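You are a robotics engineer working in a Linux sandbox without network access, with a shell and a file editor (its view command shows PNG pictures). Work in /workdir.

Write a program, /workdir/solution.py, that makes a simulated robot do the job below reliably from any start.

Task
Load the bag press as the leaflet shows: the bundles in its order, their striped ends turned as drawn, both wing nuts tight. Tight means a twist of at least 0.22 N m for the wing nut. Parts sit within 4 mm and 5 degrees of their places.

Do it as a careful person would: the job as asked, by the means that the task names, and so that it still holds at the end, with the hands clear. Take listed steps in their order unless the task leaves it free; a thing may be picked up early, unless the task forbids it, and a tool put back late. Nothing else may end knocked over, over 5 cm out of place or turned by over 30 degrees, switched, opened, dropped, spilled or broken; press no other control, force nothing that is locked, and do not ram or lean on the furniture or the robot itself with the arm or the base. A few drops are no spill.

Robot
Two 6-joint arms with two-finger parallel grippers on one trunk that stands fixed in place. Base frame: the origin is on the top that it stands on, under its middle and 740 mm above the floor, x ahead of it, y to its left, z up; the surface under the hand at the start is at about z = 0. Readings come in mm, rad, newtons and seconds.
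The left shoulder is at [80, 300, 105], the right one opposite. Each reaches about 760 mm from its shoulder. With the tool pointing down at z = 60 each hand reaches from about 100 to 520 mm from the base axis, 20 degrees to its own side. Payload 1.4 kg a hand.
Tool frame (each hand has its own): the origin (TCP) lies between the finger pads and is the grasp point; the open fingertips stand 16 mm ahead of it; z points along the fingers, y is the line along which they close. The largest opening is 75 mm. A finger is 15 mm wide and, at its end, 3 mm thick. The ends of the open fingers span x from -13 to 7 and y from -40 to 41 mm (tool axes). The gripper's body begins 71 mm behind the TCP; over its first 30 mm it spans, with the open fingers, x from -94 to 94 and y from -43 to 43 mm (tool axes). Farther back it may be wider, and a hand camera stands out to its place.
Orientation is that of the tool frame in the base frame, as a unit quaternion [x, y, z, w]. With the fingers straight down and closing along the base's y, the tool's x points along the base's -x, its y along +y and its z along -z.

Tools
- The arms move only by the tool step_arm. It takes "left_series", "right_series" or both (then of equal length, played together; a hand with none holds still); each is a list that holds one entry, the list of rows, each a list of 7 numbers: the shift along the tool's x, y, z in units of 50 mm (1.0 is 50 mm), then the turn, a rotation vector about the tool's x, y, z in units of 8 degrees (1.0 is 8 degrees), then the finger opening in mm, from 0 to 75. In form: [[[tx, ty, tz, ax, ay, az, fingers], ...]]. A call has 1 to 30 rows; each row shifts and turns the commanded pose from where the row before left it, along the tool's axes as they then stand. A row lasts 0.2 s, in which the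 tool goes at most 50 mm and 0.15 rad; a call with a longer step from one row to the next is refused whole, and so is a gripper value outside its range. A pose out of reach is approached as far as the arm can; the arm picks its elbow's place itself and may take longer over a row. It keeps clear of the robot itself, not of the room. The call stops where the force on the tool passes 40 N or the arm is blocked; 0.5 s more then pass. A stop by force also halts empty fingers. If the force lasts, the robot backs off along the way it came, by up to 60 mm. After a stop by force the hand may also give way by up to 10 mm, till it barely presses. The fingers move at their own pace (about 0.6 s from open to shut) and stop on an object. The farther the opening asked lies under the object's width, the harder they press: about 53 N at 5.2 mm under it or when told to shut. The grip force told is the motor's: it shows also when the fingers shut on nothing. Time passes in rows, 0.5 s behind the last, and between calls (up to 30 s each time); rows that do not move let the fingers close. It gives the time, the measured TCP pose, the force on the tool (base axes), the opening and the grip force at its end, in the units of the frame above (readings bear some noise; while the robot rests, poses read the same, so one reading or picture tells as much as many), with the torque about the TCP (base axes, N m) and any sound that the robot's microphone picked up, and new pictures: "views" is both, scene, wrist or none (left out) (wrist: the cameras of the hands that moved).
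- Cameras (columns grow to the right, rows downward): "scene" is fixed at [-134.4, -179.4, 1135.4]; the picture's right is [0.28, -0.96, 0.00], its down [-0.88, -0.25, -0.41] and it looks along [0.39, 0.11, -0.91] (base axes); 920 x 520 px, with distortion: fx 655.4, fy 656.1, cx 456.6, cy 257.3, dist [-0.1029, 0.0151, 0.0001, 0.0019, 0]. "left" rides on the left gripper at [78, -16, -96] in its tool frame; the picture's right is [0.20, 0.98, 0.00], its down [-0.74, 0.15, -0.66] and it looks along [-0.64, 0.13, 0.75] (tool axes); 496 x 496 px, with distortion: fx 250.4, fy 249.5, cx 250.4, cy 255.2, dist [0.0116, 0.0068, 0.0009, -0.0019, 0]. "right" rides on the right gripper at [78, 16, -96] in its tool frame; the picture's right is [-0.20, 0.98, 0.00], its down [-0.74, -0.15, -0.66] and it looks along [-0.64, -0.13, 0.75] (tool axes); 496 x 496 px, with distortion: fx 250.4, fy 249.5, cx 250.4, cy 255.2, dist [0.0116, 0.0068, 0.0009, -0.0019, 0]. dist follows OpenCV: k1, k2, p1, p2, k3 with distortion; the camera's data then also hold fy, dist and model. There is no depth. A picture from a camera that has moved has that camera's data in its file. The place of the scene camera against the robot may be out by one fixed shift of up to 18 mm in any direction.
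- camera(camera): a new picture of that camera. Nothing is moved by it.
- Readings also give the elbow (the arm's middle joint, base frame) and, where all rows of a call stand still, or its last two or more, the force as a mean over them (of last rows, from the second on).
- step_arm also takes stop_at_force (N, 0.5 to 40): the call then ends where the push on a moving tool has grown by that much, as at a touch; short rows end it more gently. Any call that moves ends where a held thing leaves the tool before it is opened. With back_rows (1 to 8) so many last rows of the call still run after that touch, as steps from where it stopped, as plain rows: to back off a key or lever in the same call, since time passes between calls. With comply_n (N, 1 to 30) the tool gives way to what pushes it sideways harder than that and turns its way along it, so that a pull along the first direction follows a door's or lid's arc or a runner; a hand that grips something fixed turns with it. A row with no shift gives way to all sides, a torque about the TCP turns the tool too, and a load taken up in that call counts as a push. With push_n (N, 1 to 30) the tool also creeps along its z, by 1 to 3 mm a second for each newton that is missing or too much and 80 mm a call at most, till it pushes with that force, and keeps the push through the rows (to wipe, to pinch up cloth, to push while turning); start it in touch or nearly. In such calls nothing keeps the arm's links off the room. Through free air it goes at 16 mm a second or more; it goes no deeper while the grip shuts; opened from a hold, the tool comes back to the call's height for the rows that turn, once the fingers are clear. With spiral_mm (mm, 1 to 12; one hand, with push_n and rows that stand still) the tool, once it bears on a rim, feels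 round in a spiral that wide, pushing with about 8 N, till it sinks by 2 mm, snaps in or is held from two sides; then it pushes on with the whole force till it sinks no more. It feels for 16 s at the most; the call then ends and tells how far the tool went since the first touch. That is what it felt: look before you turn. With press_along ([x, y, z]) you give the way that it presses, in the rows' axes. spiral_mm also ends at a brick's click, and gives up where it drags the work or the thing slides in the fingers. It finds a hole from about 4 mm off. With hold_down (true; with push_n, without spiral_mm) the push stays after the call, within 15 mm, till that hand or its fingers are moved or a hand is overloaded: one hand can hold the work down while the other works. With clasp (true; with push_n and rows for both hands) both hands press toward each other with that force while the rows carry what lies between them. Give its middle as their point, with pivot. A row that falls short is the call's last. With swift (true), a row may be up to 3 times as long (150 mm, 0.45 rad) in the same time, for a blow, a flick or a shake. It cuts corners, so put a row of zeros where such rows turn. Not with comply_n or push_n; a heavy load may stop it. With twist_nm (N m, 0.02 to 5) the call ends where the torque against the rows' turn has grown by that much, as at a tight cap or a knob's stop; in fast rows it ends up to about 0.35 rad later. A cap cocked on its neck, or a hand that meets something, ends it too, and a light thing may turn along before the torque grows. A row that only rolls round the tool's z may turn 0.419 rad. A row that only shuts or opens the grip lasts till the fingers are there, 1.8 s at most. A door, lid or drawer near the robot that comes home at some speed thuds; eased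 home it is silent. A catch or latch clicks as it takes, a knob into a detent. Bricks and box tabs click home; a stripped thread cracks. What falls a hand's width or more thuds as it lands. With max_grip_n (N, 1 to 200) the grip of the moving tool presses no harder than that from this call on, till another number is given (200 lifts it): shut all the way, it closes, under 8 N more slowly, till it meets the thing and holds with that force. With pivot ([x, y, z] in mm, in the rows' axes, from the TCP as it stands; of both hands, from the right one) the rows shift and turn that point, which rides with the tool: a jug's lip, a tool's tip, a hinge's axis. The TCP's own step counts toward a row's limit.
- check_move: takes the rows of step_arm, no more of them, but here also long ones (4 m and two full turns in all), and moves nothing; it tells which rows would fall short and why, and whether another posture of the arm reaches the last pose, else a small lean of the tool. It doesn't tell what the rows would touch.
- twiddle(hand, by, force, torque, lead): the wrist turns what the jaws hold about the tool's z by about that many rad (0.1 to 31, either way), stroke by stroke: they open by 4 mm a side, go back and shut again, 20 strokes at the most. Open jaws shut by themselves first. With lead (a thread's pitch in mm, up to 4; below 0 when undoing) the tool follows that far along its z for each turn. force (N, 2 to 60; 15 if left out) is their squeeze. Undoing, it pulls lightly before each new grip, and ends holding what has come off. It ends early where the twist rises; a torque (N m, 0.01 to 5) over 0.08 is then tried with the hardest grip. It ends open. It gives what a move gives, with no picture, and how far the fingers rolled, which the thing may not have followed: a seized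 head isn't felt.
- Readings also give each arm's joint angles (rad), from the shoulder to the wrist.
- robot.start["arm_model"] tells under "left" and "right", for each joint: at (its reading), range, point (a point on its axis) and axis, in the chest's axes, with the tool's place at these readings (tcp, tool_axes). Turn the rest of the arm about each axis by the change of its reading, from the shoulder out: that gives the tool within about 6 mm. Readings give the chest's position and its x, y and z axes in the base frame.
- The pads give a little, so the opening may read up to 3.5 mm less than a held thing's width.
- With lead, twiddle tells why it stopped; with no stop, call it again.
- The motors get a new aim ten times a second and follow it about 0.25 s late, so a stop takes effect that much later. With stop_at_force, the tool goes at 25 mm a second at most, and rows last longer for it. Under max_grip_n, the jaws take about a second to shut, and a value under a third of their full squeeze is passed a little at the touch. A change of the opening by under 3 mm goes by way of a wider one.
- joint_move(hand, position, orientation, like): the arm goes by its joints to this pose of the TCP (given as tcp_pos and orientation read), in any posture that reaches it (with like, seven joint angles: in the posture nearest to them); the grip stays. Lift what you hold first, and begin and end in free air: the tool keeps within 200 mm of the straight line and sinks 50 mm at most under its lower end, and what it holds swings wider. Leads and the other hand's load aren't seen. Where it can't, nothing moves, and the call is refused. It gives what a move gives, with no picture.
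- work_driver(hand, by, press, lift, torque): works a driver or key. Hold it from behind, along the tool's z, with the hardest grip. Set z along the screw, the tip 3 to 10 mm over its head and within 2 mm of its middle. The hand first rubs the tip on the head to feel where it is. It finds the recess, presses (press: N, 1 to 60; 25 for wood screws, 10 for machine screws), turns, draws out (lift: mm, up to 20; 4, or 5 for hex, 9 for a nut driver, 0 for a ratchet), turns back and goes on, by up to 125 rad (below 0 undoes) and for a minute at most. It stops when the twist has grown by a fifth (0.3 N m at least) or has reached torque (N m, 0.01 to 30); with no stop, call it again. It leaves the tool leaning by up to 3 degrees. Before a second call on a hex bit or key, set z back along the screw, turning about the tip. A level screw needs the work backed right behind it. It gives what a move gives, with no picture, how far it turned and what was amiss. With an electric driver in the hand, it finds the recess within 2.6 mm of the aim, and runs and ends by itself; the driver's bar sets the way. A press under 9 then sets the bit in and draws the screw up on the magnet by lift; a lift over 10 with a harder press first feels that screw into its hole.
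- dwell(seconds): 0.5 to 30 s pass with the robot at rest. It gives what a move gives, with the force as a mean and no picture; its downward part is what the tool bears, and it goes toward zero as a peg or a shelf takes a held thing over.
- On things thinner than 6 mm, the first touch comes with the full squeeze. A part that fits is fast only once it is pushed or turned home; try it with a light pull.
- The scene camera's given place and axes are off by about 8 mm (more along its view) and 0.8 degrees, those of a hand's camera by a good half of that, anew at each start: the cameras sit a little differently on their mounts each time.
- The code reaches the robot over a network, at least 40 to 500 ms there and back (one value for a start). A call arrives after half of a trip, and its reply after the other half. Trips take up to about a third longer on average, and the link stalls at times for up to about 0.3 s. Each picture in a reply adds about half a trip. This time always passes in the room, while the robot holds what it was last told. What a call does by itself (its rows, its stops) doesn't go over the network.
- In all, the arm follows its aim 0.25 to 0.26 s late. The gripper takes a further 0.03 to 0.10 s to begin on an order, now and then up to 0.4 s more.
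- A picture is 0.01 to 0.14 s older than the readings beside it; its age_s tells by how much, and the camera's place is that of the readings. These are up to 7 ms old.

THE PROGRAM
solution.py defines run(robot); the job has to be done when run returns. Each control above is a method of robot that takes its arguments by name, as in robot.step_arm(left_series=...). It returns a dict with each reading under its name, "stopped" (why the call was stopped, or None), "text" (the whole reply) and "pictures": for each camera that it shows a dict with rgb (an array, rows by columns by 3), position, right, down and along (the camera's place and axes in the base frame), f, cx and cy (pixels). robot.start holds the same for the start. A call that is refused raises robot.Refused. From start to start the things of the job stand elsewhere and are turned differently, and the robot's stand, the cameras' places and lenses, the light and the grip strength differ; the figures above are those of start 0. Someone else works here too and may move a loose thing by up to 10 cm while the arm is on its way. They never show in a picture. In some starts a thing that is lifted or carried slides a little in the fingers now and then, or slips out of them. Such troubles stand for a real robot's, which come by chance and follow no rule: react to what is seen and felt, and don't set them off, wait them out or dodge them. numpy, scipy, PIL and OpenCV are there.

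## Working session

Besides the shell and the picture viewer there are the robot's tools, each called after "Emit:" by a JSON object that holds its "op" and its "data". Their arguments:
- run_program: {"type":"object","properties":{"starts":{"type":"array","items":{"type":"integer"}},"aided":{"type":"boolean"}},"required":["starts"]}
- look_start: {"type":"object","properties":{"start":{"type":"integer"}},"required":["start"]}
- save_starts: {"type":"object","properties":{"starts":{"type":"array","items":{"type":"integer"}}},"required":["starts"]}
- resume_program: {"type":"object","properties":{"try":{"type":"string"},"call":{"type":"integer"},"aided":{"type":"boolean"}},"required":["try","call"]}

Start 0 reads:
t: 0.0
left_tcp_pos: [399.5, 297.2, 121.9]
left_orientation: [-0.002, 1.0, -0.003, 0.004]
left_force: [-1.2, 0.0, -0.6]
left_ft_torque: [0.01, -0.03, 0.01]
left_gripper_width: 75.0
left_gripper_force: 0.0
left_joint angles: [0.005, 0.431, 0.0, 1.311, 1.393, 1.566, 0.009]
left_elbow: [189.9, 299.0, 345.1]
right_tcp_pos: [399.8, -297.8, 130.7]
right_orientation: [0.003, 1.0, 0.002, 0.005]
right_force: [-0.4, 0.7, -0.3]
right_ft_torque: [0.03, -0.01, -0.02]
right_gripper_width: 75.0
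right_gripper_force: 0.1
right_joint angles: [0.003, 0.433, 0.0, 1.272, 1.428, 1.567, 0.009]
right_elbow: [191.1, -299.9, 345.0]
chest position: [-0.1, -0.1, 105.0]
chest axes: [[1.0, 0.0, 0.0], [0.0, 1.0, 0.0], [0.0, 0.0, 1.0]]
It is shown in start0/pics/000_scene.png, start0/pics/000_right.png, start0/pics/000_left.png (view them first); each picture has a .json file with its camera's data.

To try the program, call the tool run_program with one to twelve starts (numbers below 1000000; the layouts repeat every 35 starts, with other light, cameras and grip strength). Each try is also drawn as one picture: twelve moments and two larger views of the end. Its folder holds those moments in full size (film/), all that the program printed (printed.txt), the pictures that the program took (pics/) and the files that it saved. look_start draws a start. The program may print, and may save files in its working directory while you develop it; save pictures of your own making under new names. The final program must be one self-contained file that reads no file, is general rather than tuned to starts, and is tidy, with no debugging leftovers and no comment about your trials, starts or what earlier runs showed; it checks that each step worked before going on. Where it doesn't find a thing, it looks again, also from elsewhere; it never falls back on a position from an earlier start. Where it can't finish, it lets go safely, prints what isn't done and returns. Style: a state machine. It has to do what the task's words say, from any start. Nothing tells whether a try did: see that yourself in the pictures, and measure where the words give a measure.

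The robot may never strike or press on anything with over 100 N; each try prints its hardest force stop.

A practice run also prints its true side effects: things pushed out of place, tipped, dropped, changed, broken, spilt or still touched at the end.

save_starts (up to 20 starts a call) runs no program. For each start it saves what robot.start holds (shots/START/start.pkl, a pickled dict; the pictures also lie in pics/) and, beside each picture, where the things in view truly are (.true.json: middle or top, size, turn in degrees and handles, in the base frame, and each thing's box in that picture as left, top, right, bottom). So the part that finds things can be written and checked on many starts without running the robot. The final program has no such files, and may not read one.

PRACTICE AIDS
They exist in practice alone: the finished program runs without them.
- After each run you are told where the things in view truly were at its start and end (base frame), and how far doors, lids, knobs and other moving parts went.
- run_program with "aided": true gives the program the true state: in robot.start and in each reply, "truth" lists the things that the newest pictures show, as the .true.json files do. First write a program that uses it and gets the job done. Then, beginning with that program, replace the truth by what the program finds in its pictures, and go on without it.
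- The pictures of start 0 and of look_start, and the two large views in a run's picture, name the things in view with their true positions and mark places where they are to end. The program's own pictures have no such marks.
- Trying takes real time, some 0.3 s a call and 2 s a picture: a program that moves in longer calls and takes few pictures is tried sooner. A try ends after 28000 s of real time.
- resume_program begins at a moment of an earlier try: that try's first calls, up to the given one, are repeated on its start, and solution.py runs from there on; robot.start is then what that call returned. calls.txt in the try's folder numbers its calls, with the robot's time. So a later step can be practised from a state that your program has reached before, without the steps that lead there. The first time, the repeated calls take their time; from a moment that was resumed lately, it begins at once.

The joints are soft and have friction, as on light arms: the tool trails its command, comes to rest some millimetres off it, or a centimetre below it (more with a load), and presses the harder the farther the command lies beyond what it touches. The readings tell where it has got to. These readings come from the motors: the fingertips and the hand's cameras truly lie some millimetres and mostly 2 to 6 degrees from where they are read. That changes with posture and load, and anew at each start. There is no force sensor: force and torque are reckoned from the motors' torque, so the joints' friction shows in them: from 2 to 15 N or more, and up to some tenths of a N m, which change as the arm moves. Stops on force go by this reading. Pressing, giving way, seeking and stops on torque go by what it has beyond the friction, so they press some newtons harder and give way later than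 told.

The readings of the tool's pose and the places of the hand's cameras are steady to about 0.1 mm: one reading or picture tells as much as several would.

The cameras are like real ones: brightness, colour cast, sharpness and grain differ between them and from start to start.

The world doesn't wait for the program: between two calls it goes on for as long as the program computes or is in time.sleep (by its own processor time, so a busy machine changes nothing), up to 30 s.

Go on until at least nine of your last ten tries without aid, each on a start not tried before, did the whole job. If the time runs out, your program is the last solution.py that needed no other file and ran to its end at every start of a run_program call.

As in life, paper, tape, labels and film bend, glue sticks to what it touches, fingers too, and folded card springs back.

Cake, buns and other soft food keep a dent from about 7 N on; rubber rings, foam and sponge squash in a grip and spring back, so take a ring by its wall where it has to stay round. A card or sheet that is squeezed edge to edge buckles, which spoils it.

```bash
cd /workdir; ls -laR . | head -50; cat start0/pics/*.json; nproc; free -g; python3 -c "import numpy, scipy, cv2, PIL; print(numpy.__version__, scipy.__version__, cv2.__version__, PIL.__version__)"
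```

```text
.:
total 16
drwxr-xr-x  4 agent agent 4096 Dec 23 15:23 .
drwxr-xr-x 22 root  root  4096 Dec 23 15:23 ..
drwxr-xr-x  2 agent agent 4096 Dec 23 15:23 pics
drwxr-xr-x  3 agent agent 4096 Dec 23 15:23 start0

./pics:
total 8
drwxr-xr-x 2 agent agent 4096 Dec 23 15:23 .
drwxr-xr-x 4 agent agent 4096 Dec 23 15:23 ..

./start0:
total 12
drwxr-xr-x 3 agent agent 4096 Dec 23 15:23 .
drwxr-xr-x 4 agent agent 4096 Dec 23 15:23 ..
drwxr-xr-x 2 agent agent 4096 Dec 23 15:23 pics

./start0/pics:
total 1180
drwxr-xr-x 2 agent agent   4096 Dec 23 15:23 .
drwxr-xr-x 3 agent agent   4096 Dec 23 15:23 ..
-rw-r--r-- 1 agent agent    271 Jan  1  1970 000_left.json
-rw-r--r-- 1 agent agent 267130 Jan  1  1970 000_left.png
-rw-r--r-- 1 agent agent    272 Jan  1  1970 000_right.json
-rw-r--r-- 1 agent agent 304426 Jan  1  1970 000_right.png
-rw-r--r-- 1 agent agent    275 Jan  1  1970 000_scene.json
-rw-r--r-- 1 agent agent 608996 Jan  1  1970 000_scene.png
{"position": [320.4, 281.1, 217.5], "right": [-0.2072, 0.9782, -0.0063], "down": [0.7349, 0.16, 0.659], "along": [0.6456, 0.1319, -0.7522], "f": 250.4, "cx": 250.4, "cy": 255.2, "fy": 249.5, "dist": [0.0116, 0.0068, 0.0009, -0.0019, 0], "model": "radial", "age_s": 0.018}{"position": [320.2, -282.7, 225.0], "right": [0.2081, 0.9781, 0.0042], "down": [0.733, -0.1588, 0.6615], "along": [0.6477, -0.1345, -0.75], "f": 250.4, "cx": 250.4, "cy": 255.2, "fy": 249.5, "dist": [0.0116, 0.0068, 0.0009, -0.0019, 0], "model": "radial", "age_s": 0.042}{"position": [-134.4, -179.4, 1135.4], "right": [0.2779, -0.9606, 0.0], "down": [-0.8779, -0.254, -0.4059], "along": [0.3899, 0.1128, -0.9139], "f": 655.4, "cx": 456.6, "cy": 257.3, "fy": 656.1, "dist": [-0.1029, 0.0151, 0.0001, 0.0019, 0], "model": "radial", "age_s": 0.035}2
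               total        used        free      shared  buff/cache   available
Mem:               3           0           3           0           0           3
Swap:              0           0           0
2.3.5 1.16.1 4.12.0 12.3.0
```

View /workdir/start0/pics/000_scene.png

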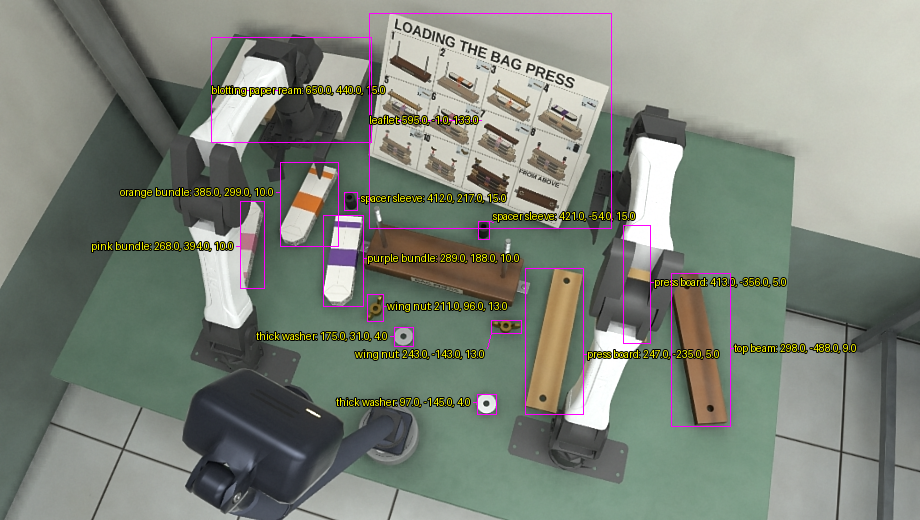

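View /workdir/start0/pics/000_right.png

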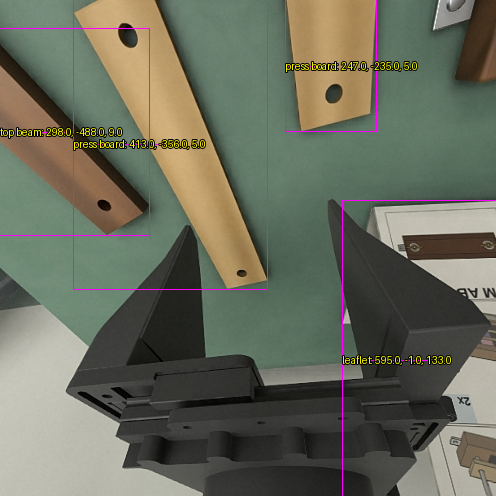

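View /workdir/start0/pics/000_left.png

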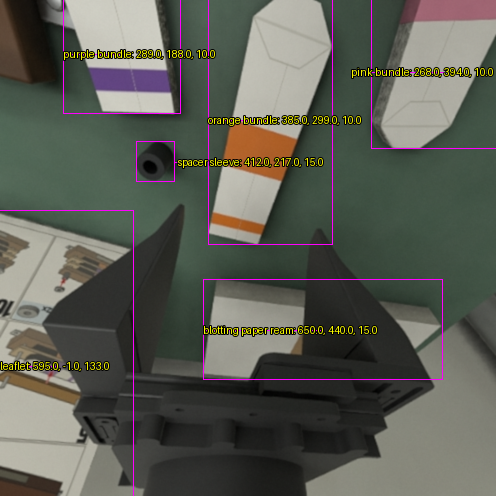

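Emit:
{"op": "save_starts", "data": {"starts": [0,1,2,3,4,5,6,7,8,9,10,11,12,13,14,15,16,17,18,19]}}

```text
shots/0: start.pkl, pics/000_scene.true.json, pics/000_right.true.json, pics/000_left.true.json
shots/1: start.pkl, pics/000_scene.true.json, pics/000_right.true.json, pics/000_left.true.json
shots/2: start.pkl, pics/000_scene.true.json, pics/000_right.true.json, pics/000_left.true.json
shots/3: start.pkl, pics/000_scene.true.json, pics/000_right.true.json, pics/000_left.true.json
shots/4: start.pkl, pics/000_scene.true.json, pics/000_right.true.json, pics/000_left.true.json
shots/5: start.pkl, pics/000_scene.true.json, pics/000_right.true.json, pics/000_left.true.json
shots/6: start.pkl, pics/000_scene.true.json, pics/000_right.true.json, pics/000_left.true.json
shots/7: start.pkl, pics/000_scene.true.json, pics/000_right.true.json, pics/000_left.true.json
shots/8: start.pkl, pics/000_scene.true.json, pics/000_right.true.json, pics/000_left.true.json
shots/9: start.pkl, pics/000_scene.true.json, pics/000_right.true.json, pics/000_left.true.json
shots/10: start.pkl, pics/000_scene.true.json, pics/000_right.true.json, pics/000_left.true.json
shots/11: start.pkl, pics/000_scene.true.json, pics/000_right.true.json, pics/000_left.true.json
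shots/12: start.pkl, pics/000_scene.true.json, pics/000_right.true.json, pics/000_left.true.json
shots/13: start.pkl, pics/000_scene.true.json, pics/000_right.true.json, pics/000_left.true.json
shots/14: start.pkl, pics/000_scene.true.json, pics/000_right.true.json, pics/000_left.true.json
shots/15: start.pkl, pics/000_scene.true.json, pics/000_right.true.json, pics/000_left.true.json
shots/16: start.pkl, pics/000_scene.true.json, pics/000_right.true.json, pics/000_left.true.json
shots/17: start.pkl, pics/000_scene.true.json, pics/000_right.true.json, pics/000_left.true.json
shots/18: start.pkl, pics/000_scene.true.json, pics/000_right.true.json, pics/000_left.true.json
shots/19: start.pkl, pics/000_scene.true.json, pics/000_right.true.json, pics/000_left.true.json
```

Emit:
{"op": "look_start", "data": {"start": 1}}

```text
t: 0.0
left_tcp_pos: [398.4, 297.1, 131.8]
left_orientation: [-0.003, 1.0, -0.003, 0.001]
left_force: [0.3, -0.2, -0.1]
left_ft_torque: [-0.03, -0.02, -0.02]
left_gripper_width: 75.0
left_gripper_force: 0.0
left_joint angles: [0.005, 0.435, 0.0, 1.267, 1.438, 1.566, 0.009]
left_elbow: [191.1, 299.0, 344.9]
right_tcp_pos: [397.9, -297.4, 131.2]
right_orientation: [0.002, 1.0, 0.003, 0.0]
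right_force: [-0.2, 1.1, 0.1]
right_ft_torque: [0.02, -0.01, 0.05]
right_gripper_width: 75.0
right_gripper_force: 0.0
right_joint angles: [0.003, 0.433, 0.0, 1.272, 1.436, 1.566, 0.009]
right_elbow: [190.9, -300.1, 344.9]
chest position: [-0.1, -0.0, 105.0]
chest axes: [[1.0, 0.0, 0.0], [0.0, 1.0, 0.0], [0.0, 0.0, 1.0]]
pictures: runs/002_start1/pics/000_scene.png, runs/002_start1/pics/000_right.png, runs/002_start1/pics/000_left.png
```

```bash
cd /workdir; cat shots/0/pics/000_scene.true.json; echo; ls shots/0/pics; python3 -c "
import pickle
d=pickle.load(open('shots/0/start.pkl','rb'))
for k,v in d.items():
    if k=='pictures':
        for c,p in v.items(): print(c,{a:(b if a!='rgb' else b.shape) for a,b in p.items()})
    else: print(k,v)
"
mkdir -p tmp; python3 -c "
import cv2
im=cv2.imread('shots/0/pics/000_scene.png')
cv2.imwrite('tmp/a.png',cv2.resize(im[0:240,350:630],None,fx=5,fy=5,interpolation=cv2.INTER_CUBIC))
cv2.imwrite('tmp/b.png',cv2.resize(im[130:440,220:740],None,fx=3,fy=3,interpolation=cv2.INTER_CUBIC))
"
```

```text
{"time_s": 0.0, "things": [{"name": "orange bundle", "centre": [385.0, 299.0, 10.0], "size": [180.0, 52.0, 20.0], "yaw": -3.0, "tilt": 0, "foot_top_z": [0.0, 20.0], "box": [280, 162, 338, 246]}, {"name": "press board", "centre": [247.0, -235.0, 5.0], "size": [270.0, 54.0, 9.0], "yaw": -179.0, "tilt": 0, "foot_top_z": [0.0, 9.0], "box": [525, 268, 583, 414]}, {"name": "purple bundle", "centre": [289.0, 188.0, 10.0], "size": [180.0, 52.0, 20.0], "yaw": 12.0, "tilt": 0, "foot_top_z": [0.0, 20.0], "box": [323, 215, 363, 306]}, {"name": "press board", "centre": [413.0, -356.0, 5.0], "size": [270.0, 54.0, 9.0], "yaw": 6.0, "tilt": 0, "foot_top_z": [0.0, 9.0], "box": [623, 225, 650, 343]}, {"name": "pink bundle", "centre": [268.0, 394.0, 10.0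], "size": [180.0, 52.0, 20.0], "yaw": -168.0, "tilt": 0, "foot_top_z": [0.0, 20.0], "box": [240, 201, 264, 288]}, {"name": "top beam", "centre": [298.0, -488.0, 9.0], "size": [280.0, 54.0, 18.0], "yaw": -162.0, "tilt": 0, "foot_top_z": [0.0, 18.0], "box": [671, 273, 730, 426]}, {"name": "spacer sleeve", "centre": [421.0, -54.0, 15.0], "size": [22.0, 22.0, 30.0], "yaw": 66.0, "tilt": 0, "foot_top_z": [0.0, 30.0], "box": [478, 221, 489, 239]}, {"name": "spacer sleeve", "centre": [412.0, 217.0, 15.0], "size": [22.0, 22.0, 30.0], "yaw": -18.0, "tilt": 0, "foot_top_z": [0.0, 30.0], "box": [344, 192, 357, 210]}, {"name": "thick washer", "centre": [97.0, -145.0, 4.0], "size": [34.0, 34.0, 8.0], "yaw": -83.0, "tilt": 0, "foot_top_z": [0.0, 8.0], "box": [477, 394, 496, 414]}, {"name": "thick washer", "centre": [175.0, 31.0, 4.0], "size": [34.0, 34.0, 8.0], "yaw": 167.0, "tilt": 0, "foot_top_z": [0.0, 8.0], "box": [394, 327, 413, 346]}, {"name": "wing nut", "centre": [211.0, 96.0, 13.0], "size": [54.0, 21.0, 26.0], "yaw": -10.0, "tilt": 0, "foot_top_z": [0.0, 26.0], "box": [367, 294, 383, 321]}, {"name": "wing nut", "centre": [243.0, -143.0, 13.0], "size": [54.0, 21.0, 26.0], "yaw": 100.0, "tilt": 0, "foot_top_z": [0.0, 26.0], "box": [491, 320, 521, 333]}, {"name": "blotting paper ream", "centre": [650.0, 440.0, 15.0], "size": [300.0, 200.0, 30.0], "yaw": -88.0, "tilt": 0, "foot_top_z": [0.0, 30.0], "box": [211, 37, 371, 142]}, {"name": "leaflet", "centre": [595.0, -1.0, 133.0], "size": [420.0, 193.0, 265.0], "yaw": -99.0, "tilt": 0, "foot_top_z": [0.0, 265.0], "box": [369, 13, 611, 228]}]}
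000_left.json
000_left.png
000_left.true.json
000_right.json
000_right.png
000_right.true.json
000_scene.json
000_scene.png
000_scene.true.json
stopped None
text t: 0.0
left_tcp_pos: [399.5, 297.2, 121.9]
left_orientation: [-0.002, 1.0, -0.003, 0.004]
left_force: [-1.2, 0.0, -0.6]
left_ft_torque: [0.01, -0.03, 0.01]
left_gripper_width: 75.0
left_gripper_force: 0.0
left_joint angles: [0.005, 0.431, 0.0, 1.311, 1.393, 1.566, 0.009]
left_elbow: [189.9, 299.0, 345.1]
right_tcp_pos: [399.8, -297.8, 130.7]
right_orientation: [0.003, 1.0, 0.002, 0.005]
right_force: [-0.4, 0.7, -0.3]
right_ft_torque: [0.03, -0.01, -0.02]
right_gripper_width: 75.0
right_gripper_force: 0.1
right_joint angles: [0.003, 0.433, 0.0, 1.272, 1.428, 1.567, 0.009]
right_elbow: [191.1, -299.9, 345.0]
chest position: [-0.1, -0.1, 105.0]
chest axes: [[1.0, 0.0, 0.0], [0.0, 1.0, 0.0], [0.0, 0.0, 1.0]]
t 0.0
left_tcp_pos [399.5, 297.2, 121.9]
left_orientation [-0.002, 1.0, -0.003, 0.004]
left_force [-1.2, 0.0, -0.6]
left_ft_torque [0.01, -0.03, 0.01]
left_gripper_width 75.0
left_gripper_force 0.0
left_joint angles [0.005, 0.431, 0.0, 1.311, 1.393, 1.566, 0.009]
left_elbow [189.9, 299.0, 345.1]
right_tcp_pos [399.8, -297.8, 130.7]
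right_orientation [0.003, 1.0, 0.002, 0.005]
right_force [-0.4, 0.7, -0.3]
right_ft_torque [0.03, -0.01, -0.02]
right_gripper_width 75.0
right_gripper_force 0.1
right_joint angles [0.003, 0.433, 0.0, 1.272, 1.428, 1.567, 0.009]
right_elbow [191.1, -299.9, 345.0]
chest position [-0.1, -0.1, 105.0]
chest axes [[1.0, 0.0, 0.0], [0.0, 1.0, 0.0], [0.0, 0.0, 1.0]]
scene {'position': array([-134.4, -179.4, 1135.4]), 'right': array([ 0.2779, -0.9606,  0.    ]), 'down': array([-0.8779, -0.254 , -0.4059]), 'along': array([ 0.3899,  0.1128, -0.9139]), 'f': 655.4, 'cx': 456.6, 'cy': 257.3, 'fy': 656.1, 'dist': array([-1.029e-01,  1.510e-02,  1.000e-04,  1.900e-03,  0.000e+00]), 'model': 'radial', 'age_s': 0.035, 'rgb': (520, 920, 3)}
right {'position': array([ 320.2, -282.7,  225. ]), 'right': array([0.2081, 0.9781, 0.0042]), 'down': array([ 0.733 , -0.1588,  0.6615]), 'along': array([ 0.6477, -0.1345, -0.75  ]), 'f': 250.4, 'cx': 250.4, 'cy': 255.2, 'fy': 249.5, 'dist': array([ 0.0116,  0.0068,  0.0009, -0.0019,  0.    ]), 'model': 'radial', 'age_s': 0.042, 'rgb': (496, 496, 3)}
left {'position': array([320.4, 281.1, 217.5]), 'right': array([-0.2072,  0.9782, -0.0063]), 'down': array([0.7349, 0.16  , 0.659 ]), 'along': array([ 0.6456,  0.1319, -0.7522]), 'f': 250.4, 'cx': 250.4, 'cy': 255.2, 'fy': 249.5, 'dist': array([ 0.0116,  0.0068,  0.0009, -0.0019,  0.    ]), 'model': 'radial', 'age_s': 0.018, 'rgb': (496, 496, 3)}
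arm_model {'left': {'at': [0.00436, 0.4304, 0.0, 1.31144, 1.39295, 1.56643, 0.0082], 'range': [[-2.58309, 3.01942], [-1.53589, 2.05949], [0.0, 0.0], [0.03491, 3.05433], [-1.53589, 1.53589], [0.03491, 3.10669], [-2.05949, 2.05949]], 'point': [[60.0, 300.0, -40.9], [80.0, 299.9, 0.0], [80.0, 299.9, 0.0], [190.2, 299.4, 240.0], [441.8, 298.3, 257.4], [481.8, 298.1, 183.7], [442.5, 298.2, 148.1]], 'axis': [[0.0, 0.0, -1.0], [0.0044, 1.0, 0.0], [0.0, 0.0, 0.0], [0.0044, 1.0, 0.0], [0.0044, 1.0, 0.0], [1.0, -0.0044, 0.0069], [-0.0068, 0.0044, 1.0]], 'slides': [False, False, False, False, False, False, False], 'tcp': [399.4, 297.4, 16.8], 'tool_axes': [[-1.0, -0.0037, -0.0068], [-0.0037, 1.0, -0.0044], [0.0068, -0.0044, -1.0]]}, 'right': {'at': [0.00332, 0.43302, 0.0, 1.27165, 1.42733, 1.56661, 0.00908], 'range': [[-2.58309, 3.01942], [-1.53589, 2.05949], [0.0, 0.0], [0.03491, 3.05433], [-1.53589, 1.53589], [0.03491, 3.10669], [-2.05949, 2.05949]], 'point': [[60.0, -300.0, -40.9], [80.0, -299.9, 0.0], [80.0, -299.9, 0.0], [190.8, -299.5, 239.7], [441.6, -298.7, 266.4], [481.8, -298.6, 192.8], [442.6, -298.6, 157.1]], 'axis': [[0.0, 0.0, 1.0], [-0.0034, 1.0, 0.0], [0.0, 0.0, 0.0], [-0.0034, 1.0, 0.0], [-0.0034, 1.0, 0.0], [-1.0, -0.0034, -0.0097], [0.0096, 0.0042, -0.9999]], 'slides': [False, False, False, False, False, False, False], 'tcp': [399.9, -297.8, 25.7], 'tool_axes': [[-0.9999, 0.0058, -0.0096], [0.0057, 1.0, 0.0043], [0.0096, 0.0042, -0.9999]]}}
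```

View /workdir/tmp/a.png

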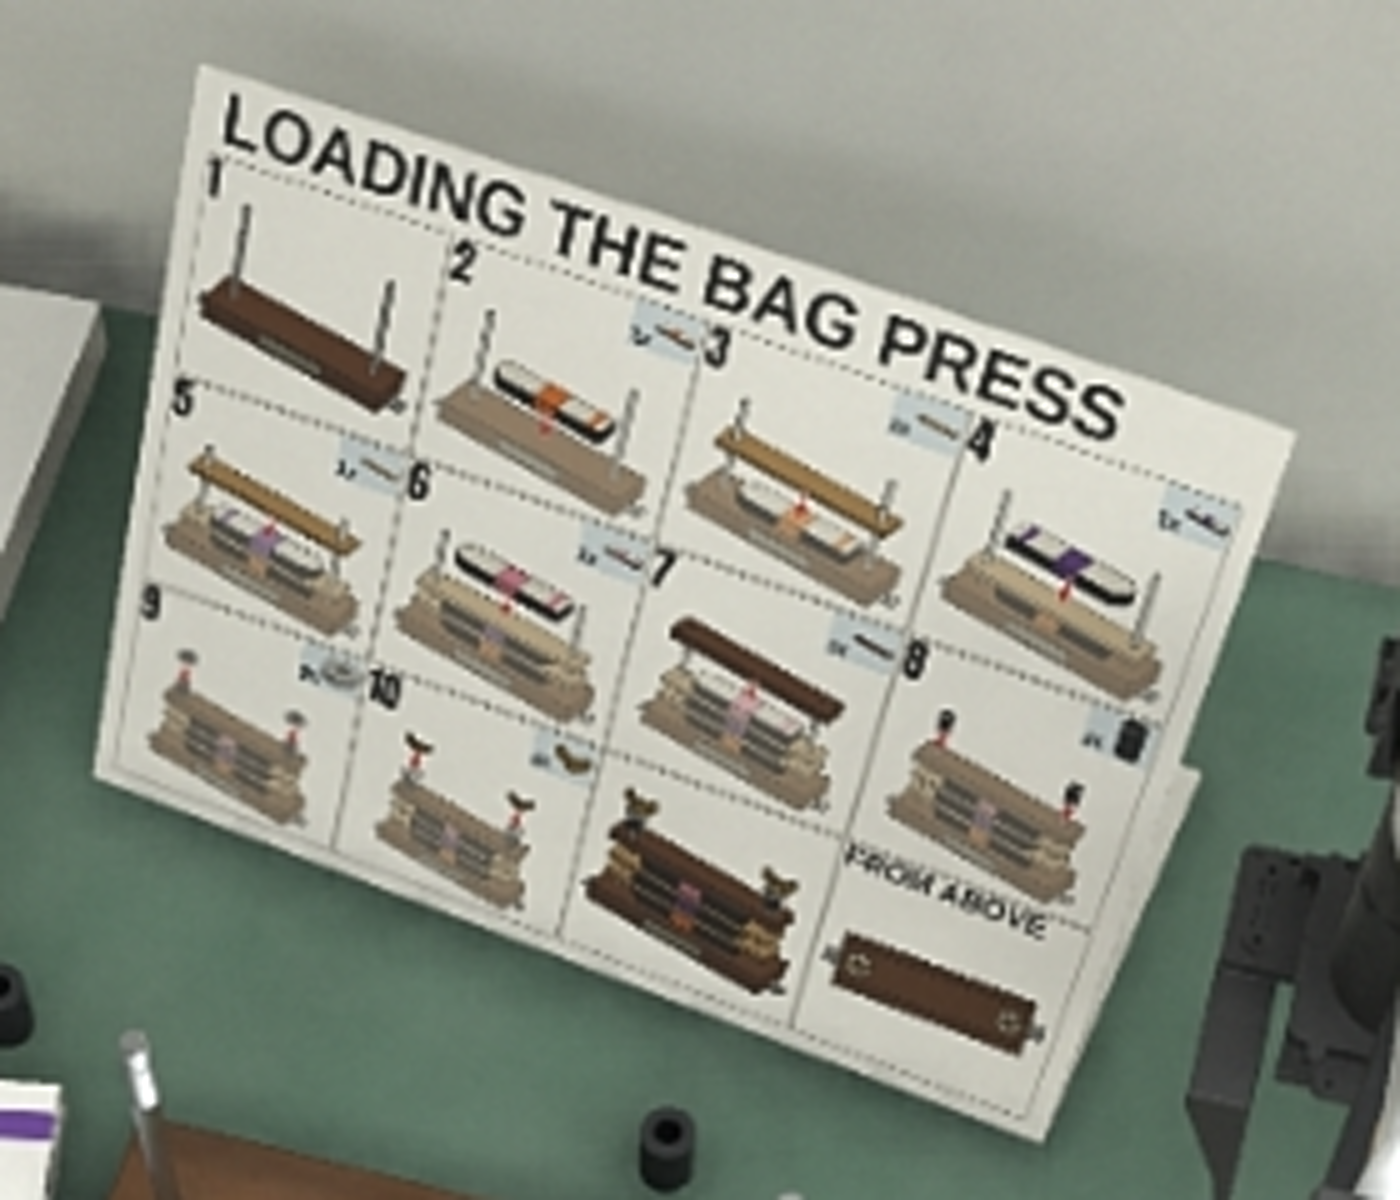

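View /workdir/tmp/b.png

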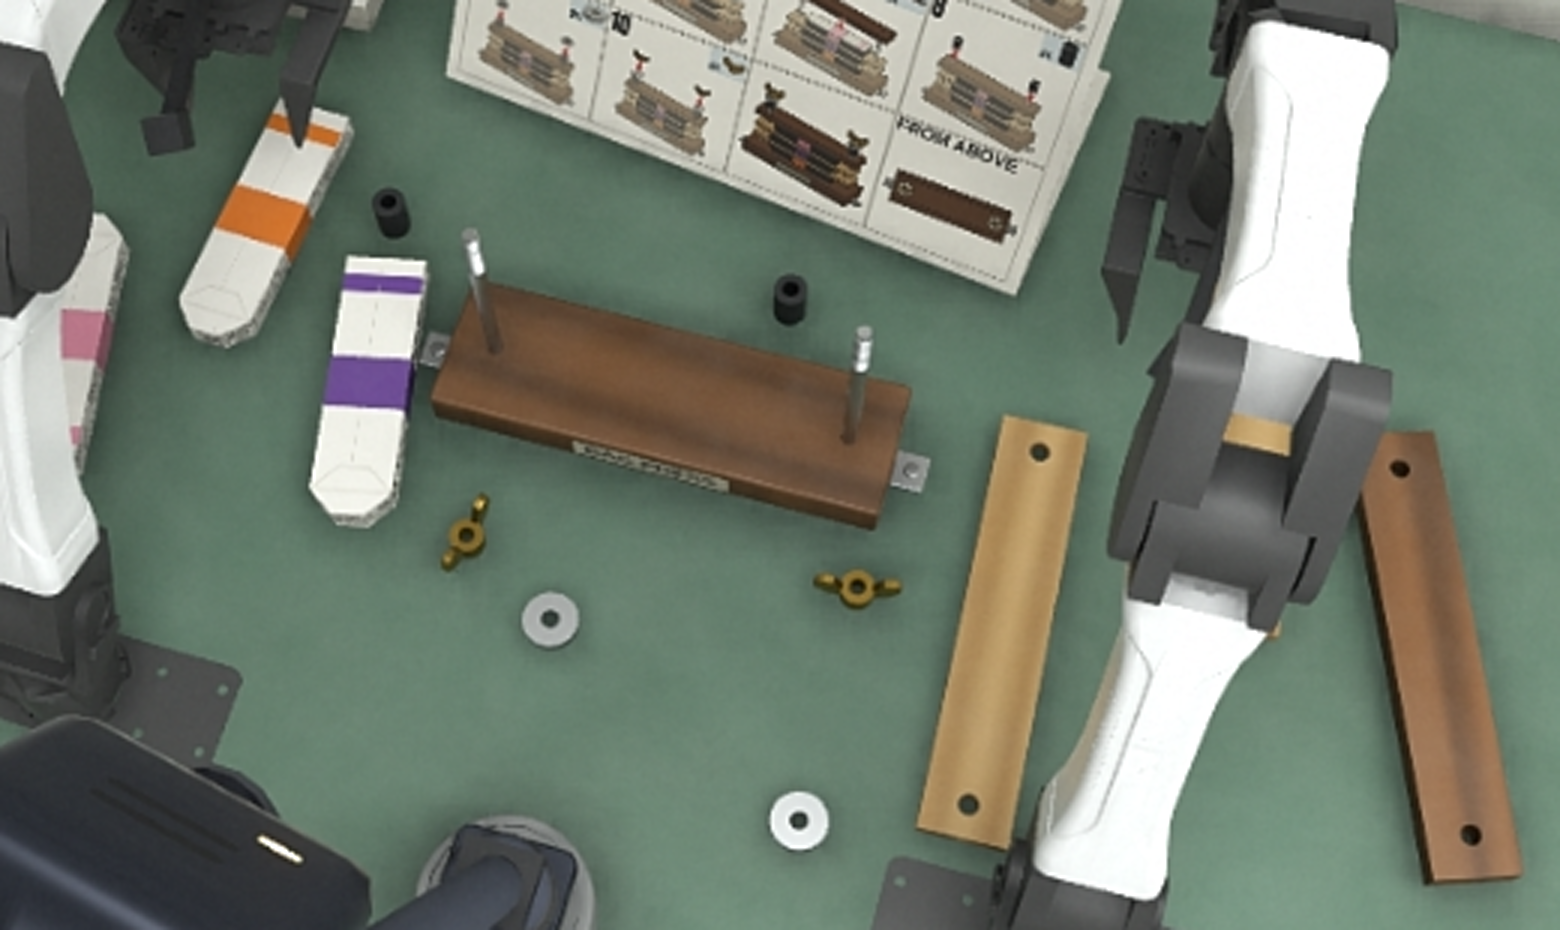

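View /workdir/runs/002_start1/pics/000_scene.png

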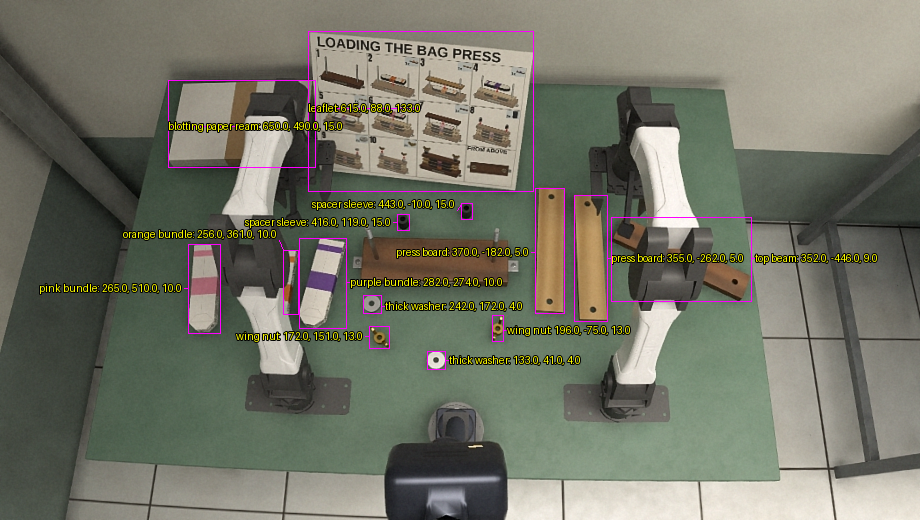

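Emit:
{"op": "save_starts", "data": {"starts": [20,21,22,23,24,25,26,27,28,29,30,31,32,33,34,35,36,37,38,39]}}

```text
shots/20: start.pkl, pics/000_scene.true.json, pics/000_right.true.json, pics/000_left.true.json
shots/21: start.pkl, pics/000_scene.true.json, pics/000_right.true.json, pics/000_left.true.json
shots/22: start.pkl, pics/000_scene.true.json, pics/000_right.true.json, pics/000_left.true.json
shots/23: start.pkl, pics/000_scene.true.json, pics/000_right.true.json, pics/000_left.true.json
shots/24: start.pkl, pics/000_scene.true.json, pics/000_right.true.json, pics/000_left.true.json
shots/25: start.pkl, pics/000_scene.true.json, pics/000_right.true.json, pics/000_left.true.json
shots/26: start.pkl, pics/000_scene.true.json, pics/000_right.true.json, pics/000_left.true.json
shots/27: start.pkl, pics/000_scene.true.json, pics/000_right.true.json, pics/000_left.true.json
shots/28: start.pkl, pics/000_scene.true.json, pics/000_right.true.json, pics/000_left.true.json
shots/29: start.pkl, pics/000_scene.true.json, pics/000_right.true.json, pics/000_left.true.json
shots/30: start.pkl, pics/000_scene.true.json, pics/000_right.true.json, pics/000_left.true.json
shots/31: start.pkl, pics/000_scene.true.json, pics/000_right.true.json, pics/000_left.true.json
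shots/32: start.pkl, pics/000_scene.true.json, pics/000_right.true.json, pics/000_left.true.json
shots/33: start.pkl, pics/000_scene.true.json, pics/000_right.true.json, pics/000_left.true.json
shots/34: start.pkl, pics/000_scene.true.json, pics/000_right.true.json, pics/000_left.true.json
shots/35: start.pkl, pics/000_scene.true.json, pics/000_right.true.json, pics/000_left.true.json
shots/36: start.pkl, pics/000_scene.true.json, pics/000_right.true.json, pics/000_left.true.json
shots/37: start.pkl, pics/000_scene.true.json, pics/000_right.true.json, pics/000_left.true.json
shots/38: start.pkl, pics/000_scene.true.json, pics/000_right.true.json, pics/000_left.true.json
shots/39: start.pkl, pics/000_scene.true.json, pics/000_right.true.json, pics/000_left.true.json
```

```bash
cd /workdir; cat > tmp/mont.py <<'E'
import cv2, numpy as np, json, pickle
for g in range(0,40,8):
    ims=[]
    for s in range(g,g+8):
        im=cv2.imread(f'shots/{s}/pics/000_scene.png')
        cv2.putText(im,str(s),(10,30),0,1,(0,0,255),2)
        ims.append(im)
    cv2.imwrite(f'tmp/m{g}.png',np.vstack([np.hstack(ims[i:i+2]) for i in range(0,8,2)]))
E
sleep 1; python3 tmp/mont.py
```

```text
(no output)
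```

View /workdir/tmp/m0.png

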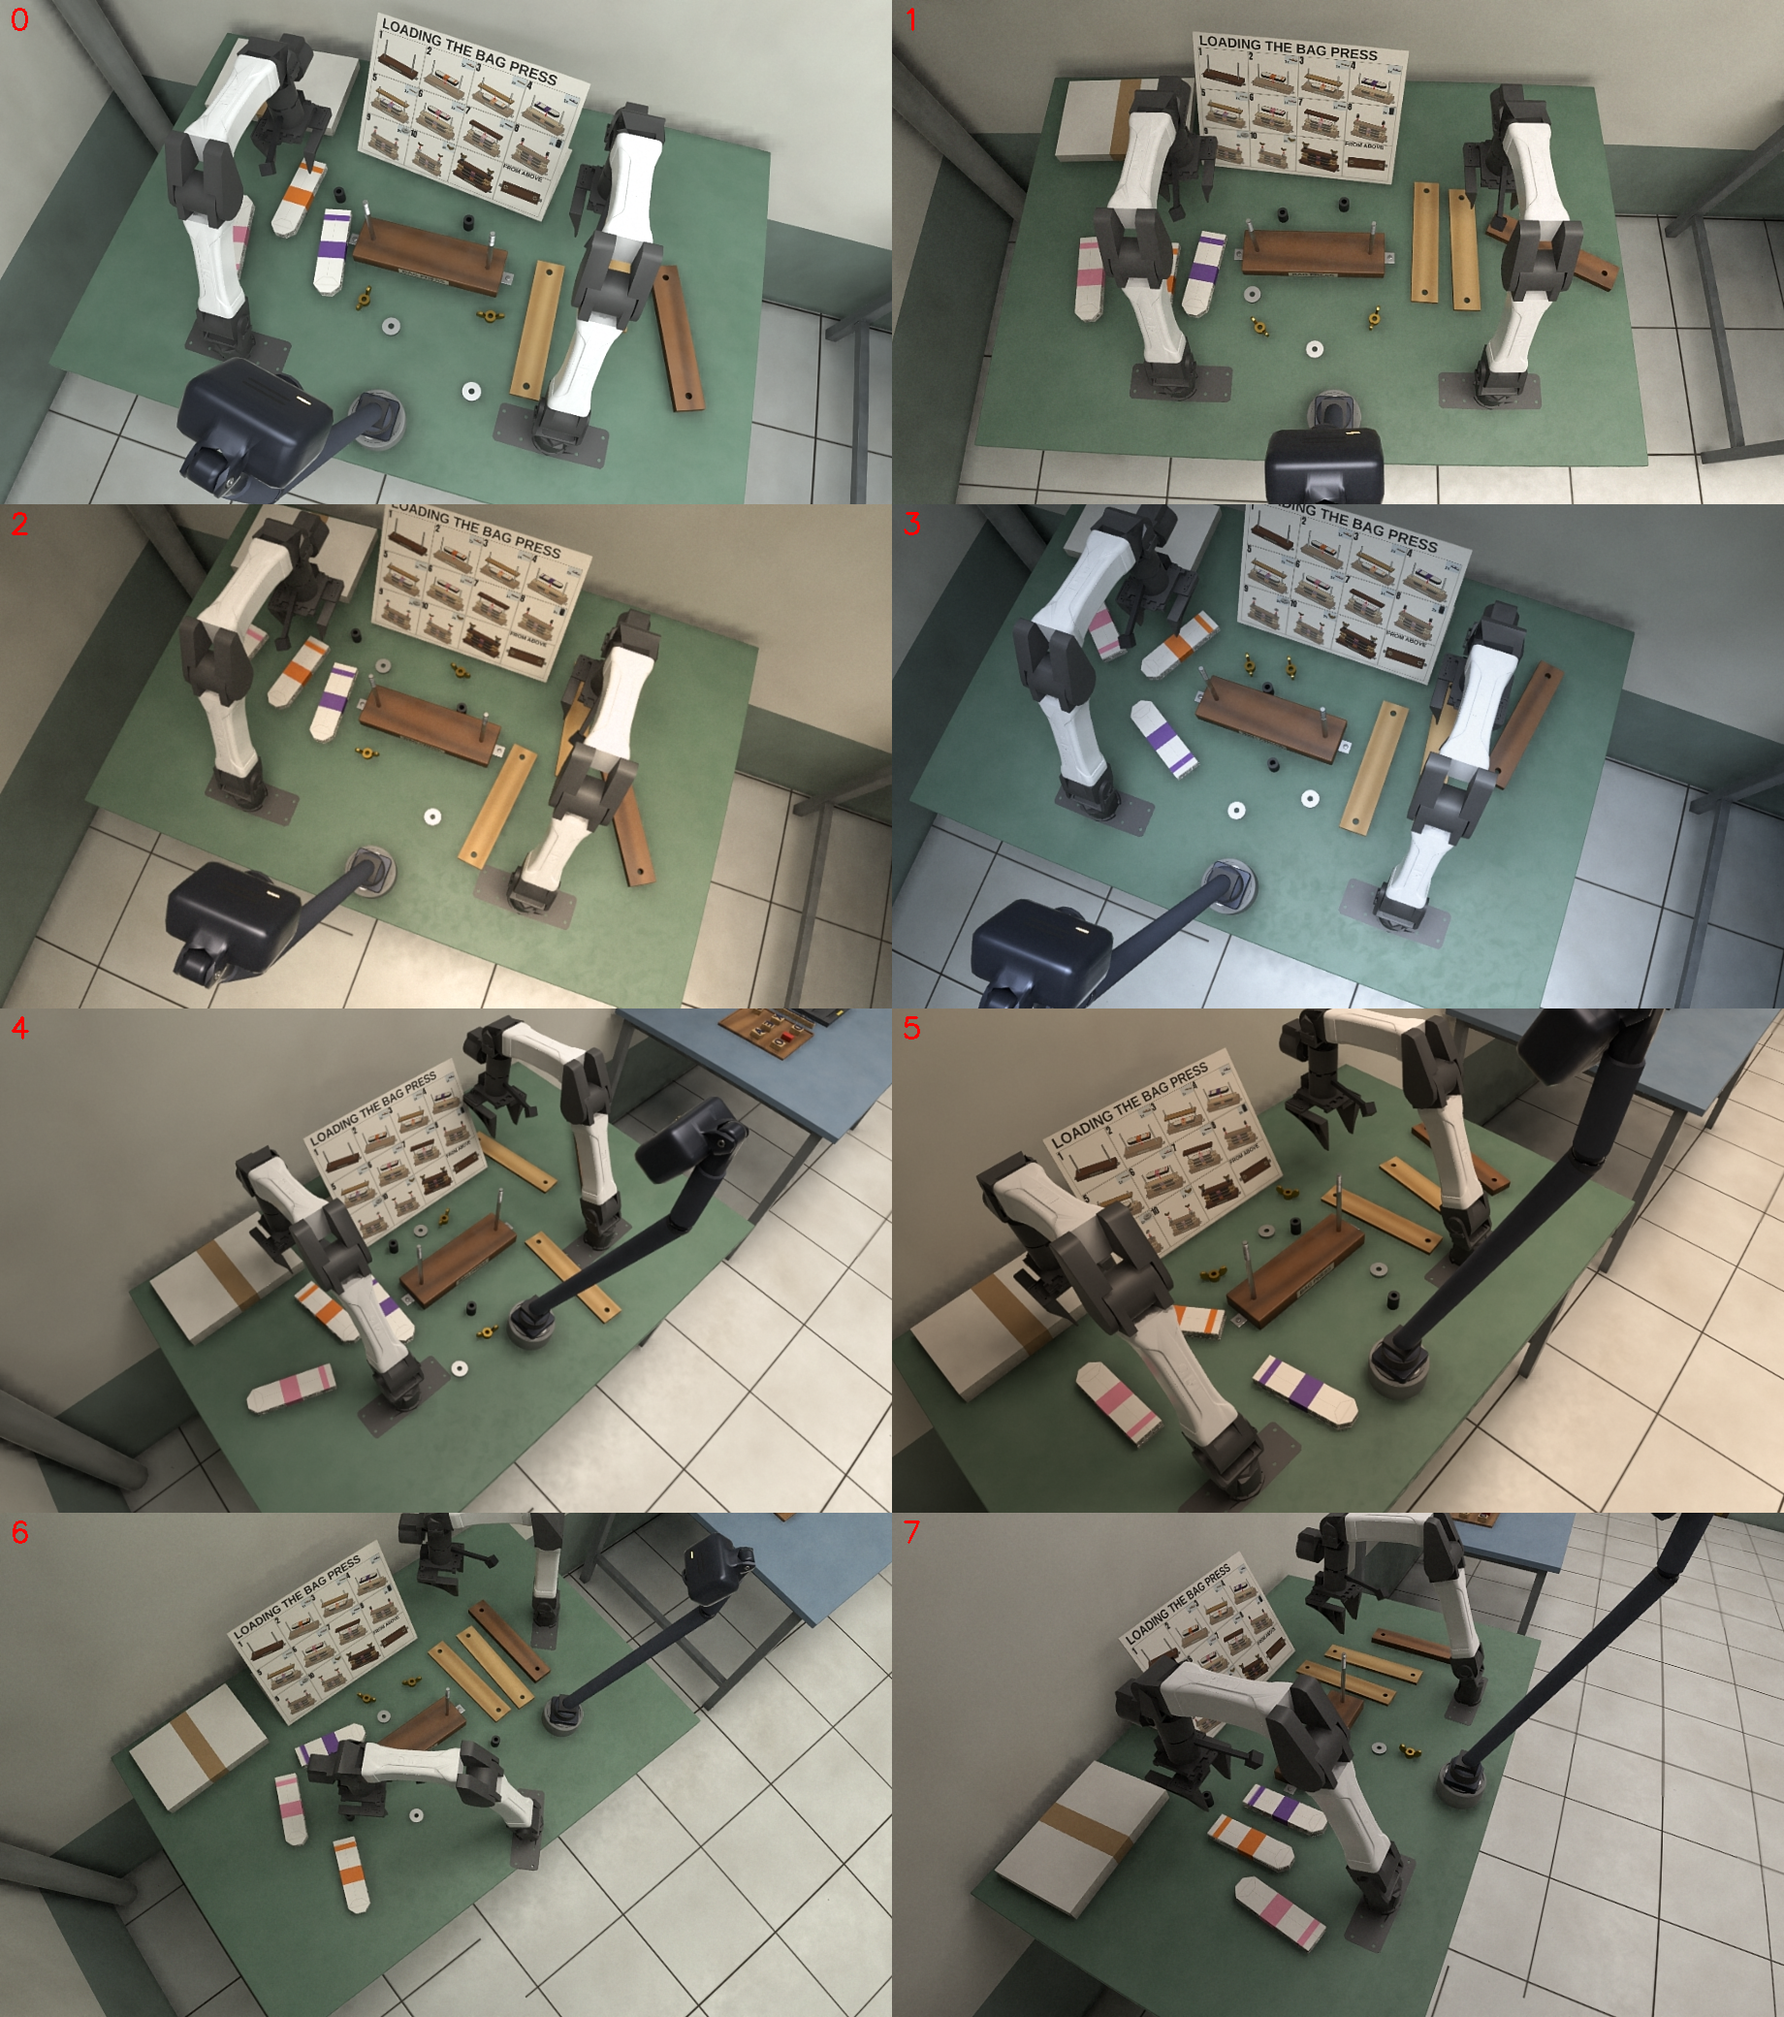

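```bash
cd /workdir; cat > tmp/stat.py <<'E'
import cv2, numpy as np, json, pickle
import collections
A=collections.defaultdict(list)
for s in range(40):
    d=pickle.load(open(f'shots/{s}/start.pkl','rb'))
    T={}
    for c in ('scene','left','right'):
        for t in json.load(open(f'shots/{s}/pics/000_{c}.true.json'))['things']:
            T[(t['name'],tuple(t['centre']))]=t
    p=d['pictures']['scene']
    print(s,'cam',p['position'].round(0),'f',p['f'],p['rgb'].shape[:2],p['dist'][0],d['pictures']['left']['f'],d['pictures']['left']['rgb'].shape[:2],len(T),np.round(d['left_tcp_pos']),np.round(d['right_tcp_pos']))
    for (n,c),t in T.items(): A[n].append(list(c)+[t['yaw']]+t['size'])
for n,v in A.items():
    v=np.array(v); print(n,len(v),v.min(0),v.max(0))
E
python3 tmp/stat.py
```

```text
0 cam [-134. -179. 1135.] f 655.4 (520, 920) -0.1029 250.4 (496, 496) 14 [400. 297. 122.] [ 400. -298.  131.]
1 cam [-129.  -12. 1232.] f 655.4 (520, 920) -0.1029 250.4 (496, 496) 14 [398. 297. 132.] [ 398. -297.  131.]
2 cam [ -74. -172. 1167.] f 601.3 (520, 920) -0.1029 250.4 (496, 496) 14 [398. 297. 132.] [ 398. -298.  131.]
3 cam [ -17. -213. 1216.] f 655.4 (520, 920) -0.1029 250.4 (496, 496) 14 [399. 298. 134.] [ 399. -298.  131.]
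4 cam [-254.  474. 1064.] f 558.6 (520, 920) -0.1029 250.4 (496, 496) 14 [399. 297. 116.] [ 399. -298.  131.]
5 cam [-261.  460.  874.] f 611.4 (520, 920) -0.1029 250.4 (496, 496) 14 [399. 297. 132.] [ 399. -298.  131.]
6 cam [ 231.  666. 1450.] f 623.2 (520, 920) -0.1029 250.4 (496, 496) 13 [400. 298. 119.] [ 309. -298.  130.]
7 cam [-13. 656. 829.] f 490.3 (520, 920) -0.1029 250.4 (496, 496) 11 [398. 298. 134.] [ 398. -298.  131.]
8 cam [  36.  -20. 1156.] f 655.4 (520, 920) -0.1029 250.4 (496, 496) 14 [399. 298. 132.] [ 398. -297.  131.]
9 cam [  13. -155. 1171.] f 633.7 (520, 920) -0.1029 250.4 (496, 496) 14 [398. 298. 136.] [ 399. -298.  131.]
10 cam [-116.  240. 1185.] f 631.7 (520, 920) -0.1029 250.4 (496, 496) 14 [399. 297. 133.] [ 398. -297.  131.]
11 cam [ -62. -676. 1264.] f 655.4 (520, 920) -0.1029 250.4 (496, 496) 14 [398. 297. 133.] [ 397. -298.  132.]
12 cam [  67. -237. 1173.] f 613.4 (520, 920) -0.1029 250.4 (496, 496) 14 [400. 297. 114.] [ 399. -298.  131.]
13 cam [  62. -159. 1243.] f 615.1 (520, 920) -0.1029 250.4 (496, 496) 14 [399. 298. 123.] [ 398. -299.  131.]
14 cam [-108.  109. 1534.] f 655.4 (520, 920) -0.1029 250.4 (496, 496) 14 [399. 297. 128.] [ 400. -298.  130.]
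15 cam [ -93. -333. 1193.] f 655.4 (520, 920) -0.1029 250.4 (496, 496) 14 [399. 297. 121.] [ 399. -297.  131.]
16 cam [-193.   66. 1465.] f 655.4 (520, 920) -0.1029 250.4 (496, 496) 14 [399. 297. 128.] [ 399. -297.  131.]
17 cam [ -27. -126. 1170.] f 651.9 (520, 920) -0.1029 250.4 (496, 496) 14 [397. 297. 133.] [ 400. -298.  131.]
18 cam [ -96. -118. 1203.] f 550.9 (520, 920) -0.1029 250.4 (496, 496) 14 [398. 297. 134.] [ 398. -297.  131.]
19 cam [ -34.  -20. 1230.] f 655.4 (520, 920) -0.1029 250.4 (496, 496) 14 [398. 300. 132.] [ 398. -297.  131.]
20 cam [-296.  158. 1496.] f 655.4 (520, 920) -0.1029 250.4 (496, 496) 14 [400. 297. 115.] [ 399. -298.  131.]
21 cam [ -14. -157. 1215.] f 655.4 (520, 920) -0.1029 250.4 (496, 496) 14 [398. 297. 136.] [ 398. -297.  131.]
22 cam [-325. -729. 1238.] f 655.4 (520, 920) -0.1029 250.4 (496, 496) 14 [400. 297. 117.] [ 397. -297.  131.]
23 cam [-241.   27. 1529.] f 655.4 (520, 920) -0.1029 250.4 (496, 496) 14 [400. 297. 115.] [ 399. -298.  131.]
24 cam [-149.  504.  941.] f 568.3 (520, 920) -0.1029 250.4 (496, 496) 14 [397. 298. 132.] [ 399. -297.  131.]
25 cam [  54.  134. 1219.] f 645.8 (520, 920) -0.1029 250.4 (496, 496) 14 [397. 297. 138.] [ 397. -297.  130.]
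26 cam [  17.  156. 1217.] f 508.6 (520, 920) -0.1029 250.4 (496, 496) 14 [398. 298. 134.] [ 399. -298.  131.]
27 cam [ -66. -161. 1542.] f 655.4 (520, 920) -0.1029 250.4 (496, 496) 14 [398. 298. 132.] [ 400. -298.  131.]
28 cam [-242.    9. 1514.] f 655.4 (520, 920) -0.1029 250.4 (496, 496) 14 [399. 297. 128.] [ 398. -297.  131.]
29 cam [-246.   61. 1525.] f 655.4 (520, 920) -0.1029 250.4 (496, 496) 14 [399. 297. 118.] [ 397. -297.  132.]
30 cam [-126.   87. 1227.] f 655.4 (520, 920) -0.1029 250.4 (496, 496) 14 [400. 297. 116.] [ 399. -298.  131.]
31 cam [ -15.  138. 1297.] f 552.8 (520, 920) -0.1029 250.4 (496, 496) 14 [399. 297. 119.] [ 400. -297.  130.]
32 cam [ -64.  259. 1207.] f 645.1 (520, 920) -0.1029 250.4 (496, 496) 14 [399. 297. 132.] [ 398. -298.  131.]
33 cam [  159. -1097.   521.] f 510.4 (520, 920) -0.1029 250.4 (496, 496) 14 [399. 297. 122.] [ 399. -299.  131.]
34 cam [-216.  -59. 1161.] f 650.8 (520, 920) -0.1029 250.4 (496, 496) 14 [398. 297. 132.] [ 398. -298.  131.]
35 cam [ -65. -300. 1137.] f 608.7 (520, 920) -0.1029 250.4 (496, 496) 14 [400. 297. 122.] [ 400. -298.  131.]
36 cam [-160. -204. 1203.] f 655.4 (520, 920) -0.1029 250.4 (496, 496) 14 [398. 297. 132.] [ 398. -298.  131.]
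37 cam [-430. -618. 1235.] f 655.4 (520, 920) -0.1029 250.4 (496, 496) 14 [398. 297. 132.] [ 398. -298.  131.]
38 cam [-124.  144. 1205.] f 655.4 (520, 920) -0.1029 250.4 (496, 496) 14 [399. 298. 134.] [ 399. -298.  131.]
39 cam [-230.  602.  987.] f 517.3 (520, 920) -0.1029 250.4 (496, 496) 14 [399. 297. 117.] [ 399. -298.  131.]
orange bundle 40 [ 108.  -75.   10. -177.  180.   52.   20.] [488. 472.  10. 174. 180.  52.  20.]
press board 80 [  31. -637.    5. -179.  270.   54.    9.] [480. -32.   5. 180. 270.  54.   9.]
purple bundle 40 [  79.  -95.   10. -177.  180.   52.   20.] [574. 653.  10. 171. 180.  52.  20.]
pink bundle 40 [ 117. -134.   10. -179.  180.   52.   20.] [639. 667.  10. 176. 180.  52.  20.]
top beam 40 [ 156. -808.    9. -179.  280.   54.   18.] [ 493. -208.    9.  177.  280.   54.   18.]
spacer sleeve 79 [  44. -447.   15. -163.   22.   22.   30.] [525. 340.  15. 178.  22.  22.  30.]
thick washer 79 [  29. -295.    4. -175.   34.   34.    8.] [503. 306.   4. 179.  34.  34.   8.]
wing nut 79 [  51. -407.   13. -175.   54.   21.   26.] [564. 429.  13. 180.  54.  21.  26.]
blotting paper ream 39 [550. 140.  15. -88. 300. 200.  30.] [650. 640.  15. -88. 300. 200.  30.]
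leaflet 40 [ 501. -367.  133. -134.  420.  193.  265.] [664. 124. 133. -85. 420. 193. 265.]
```

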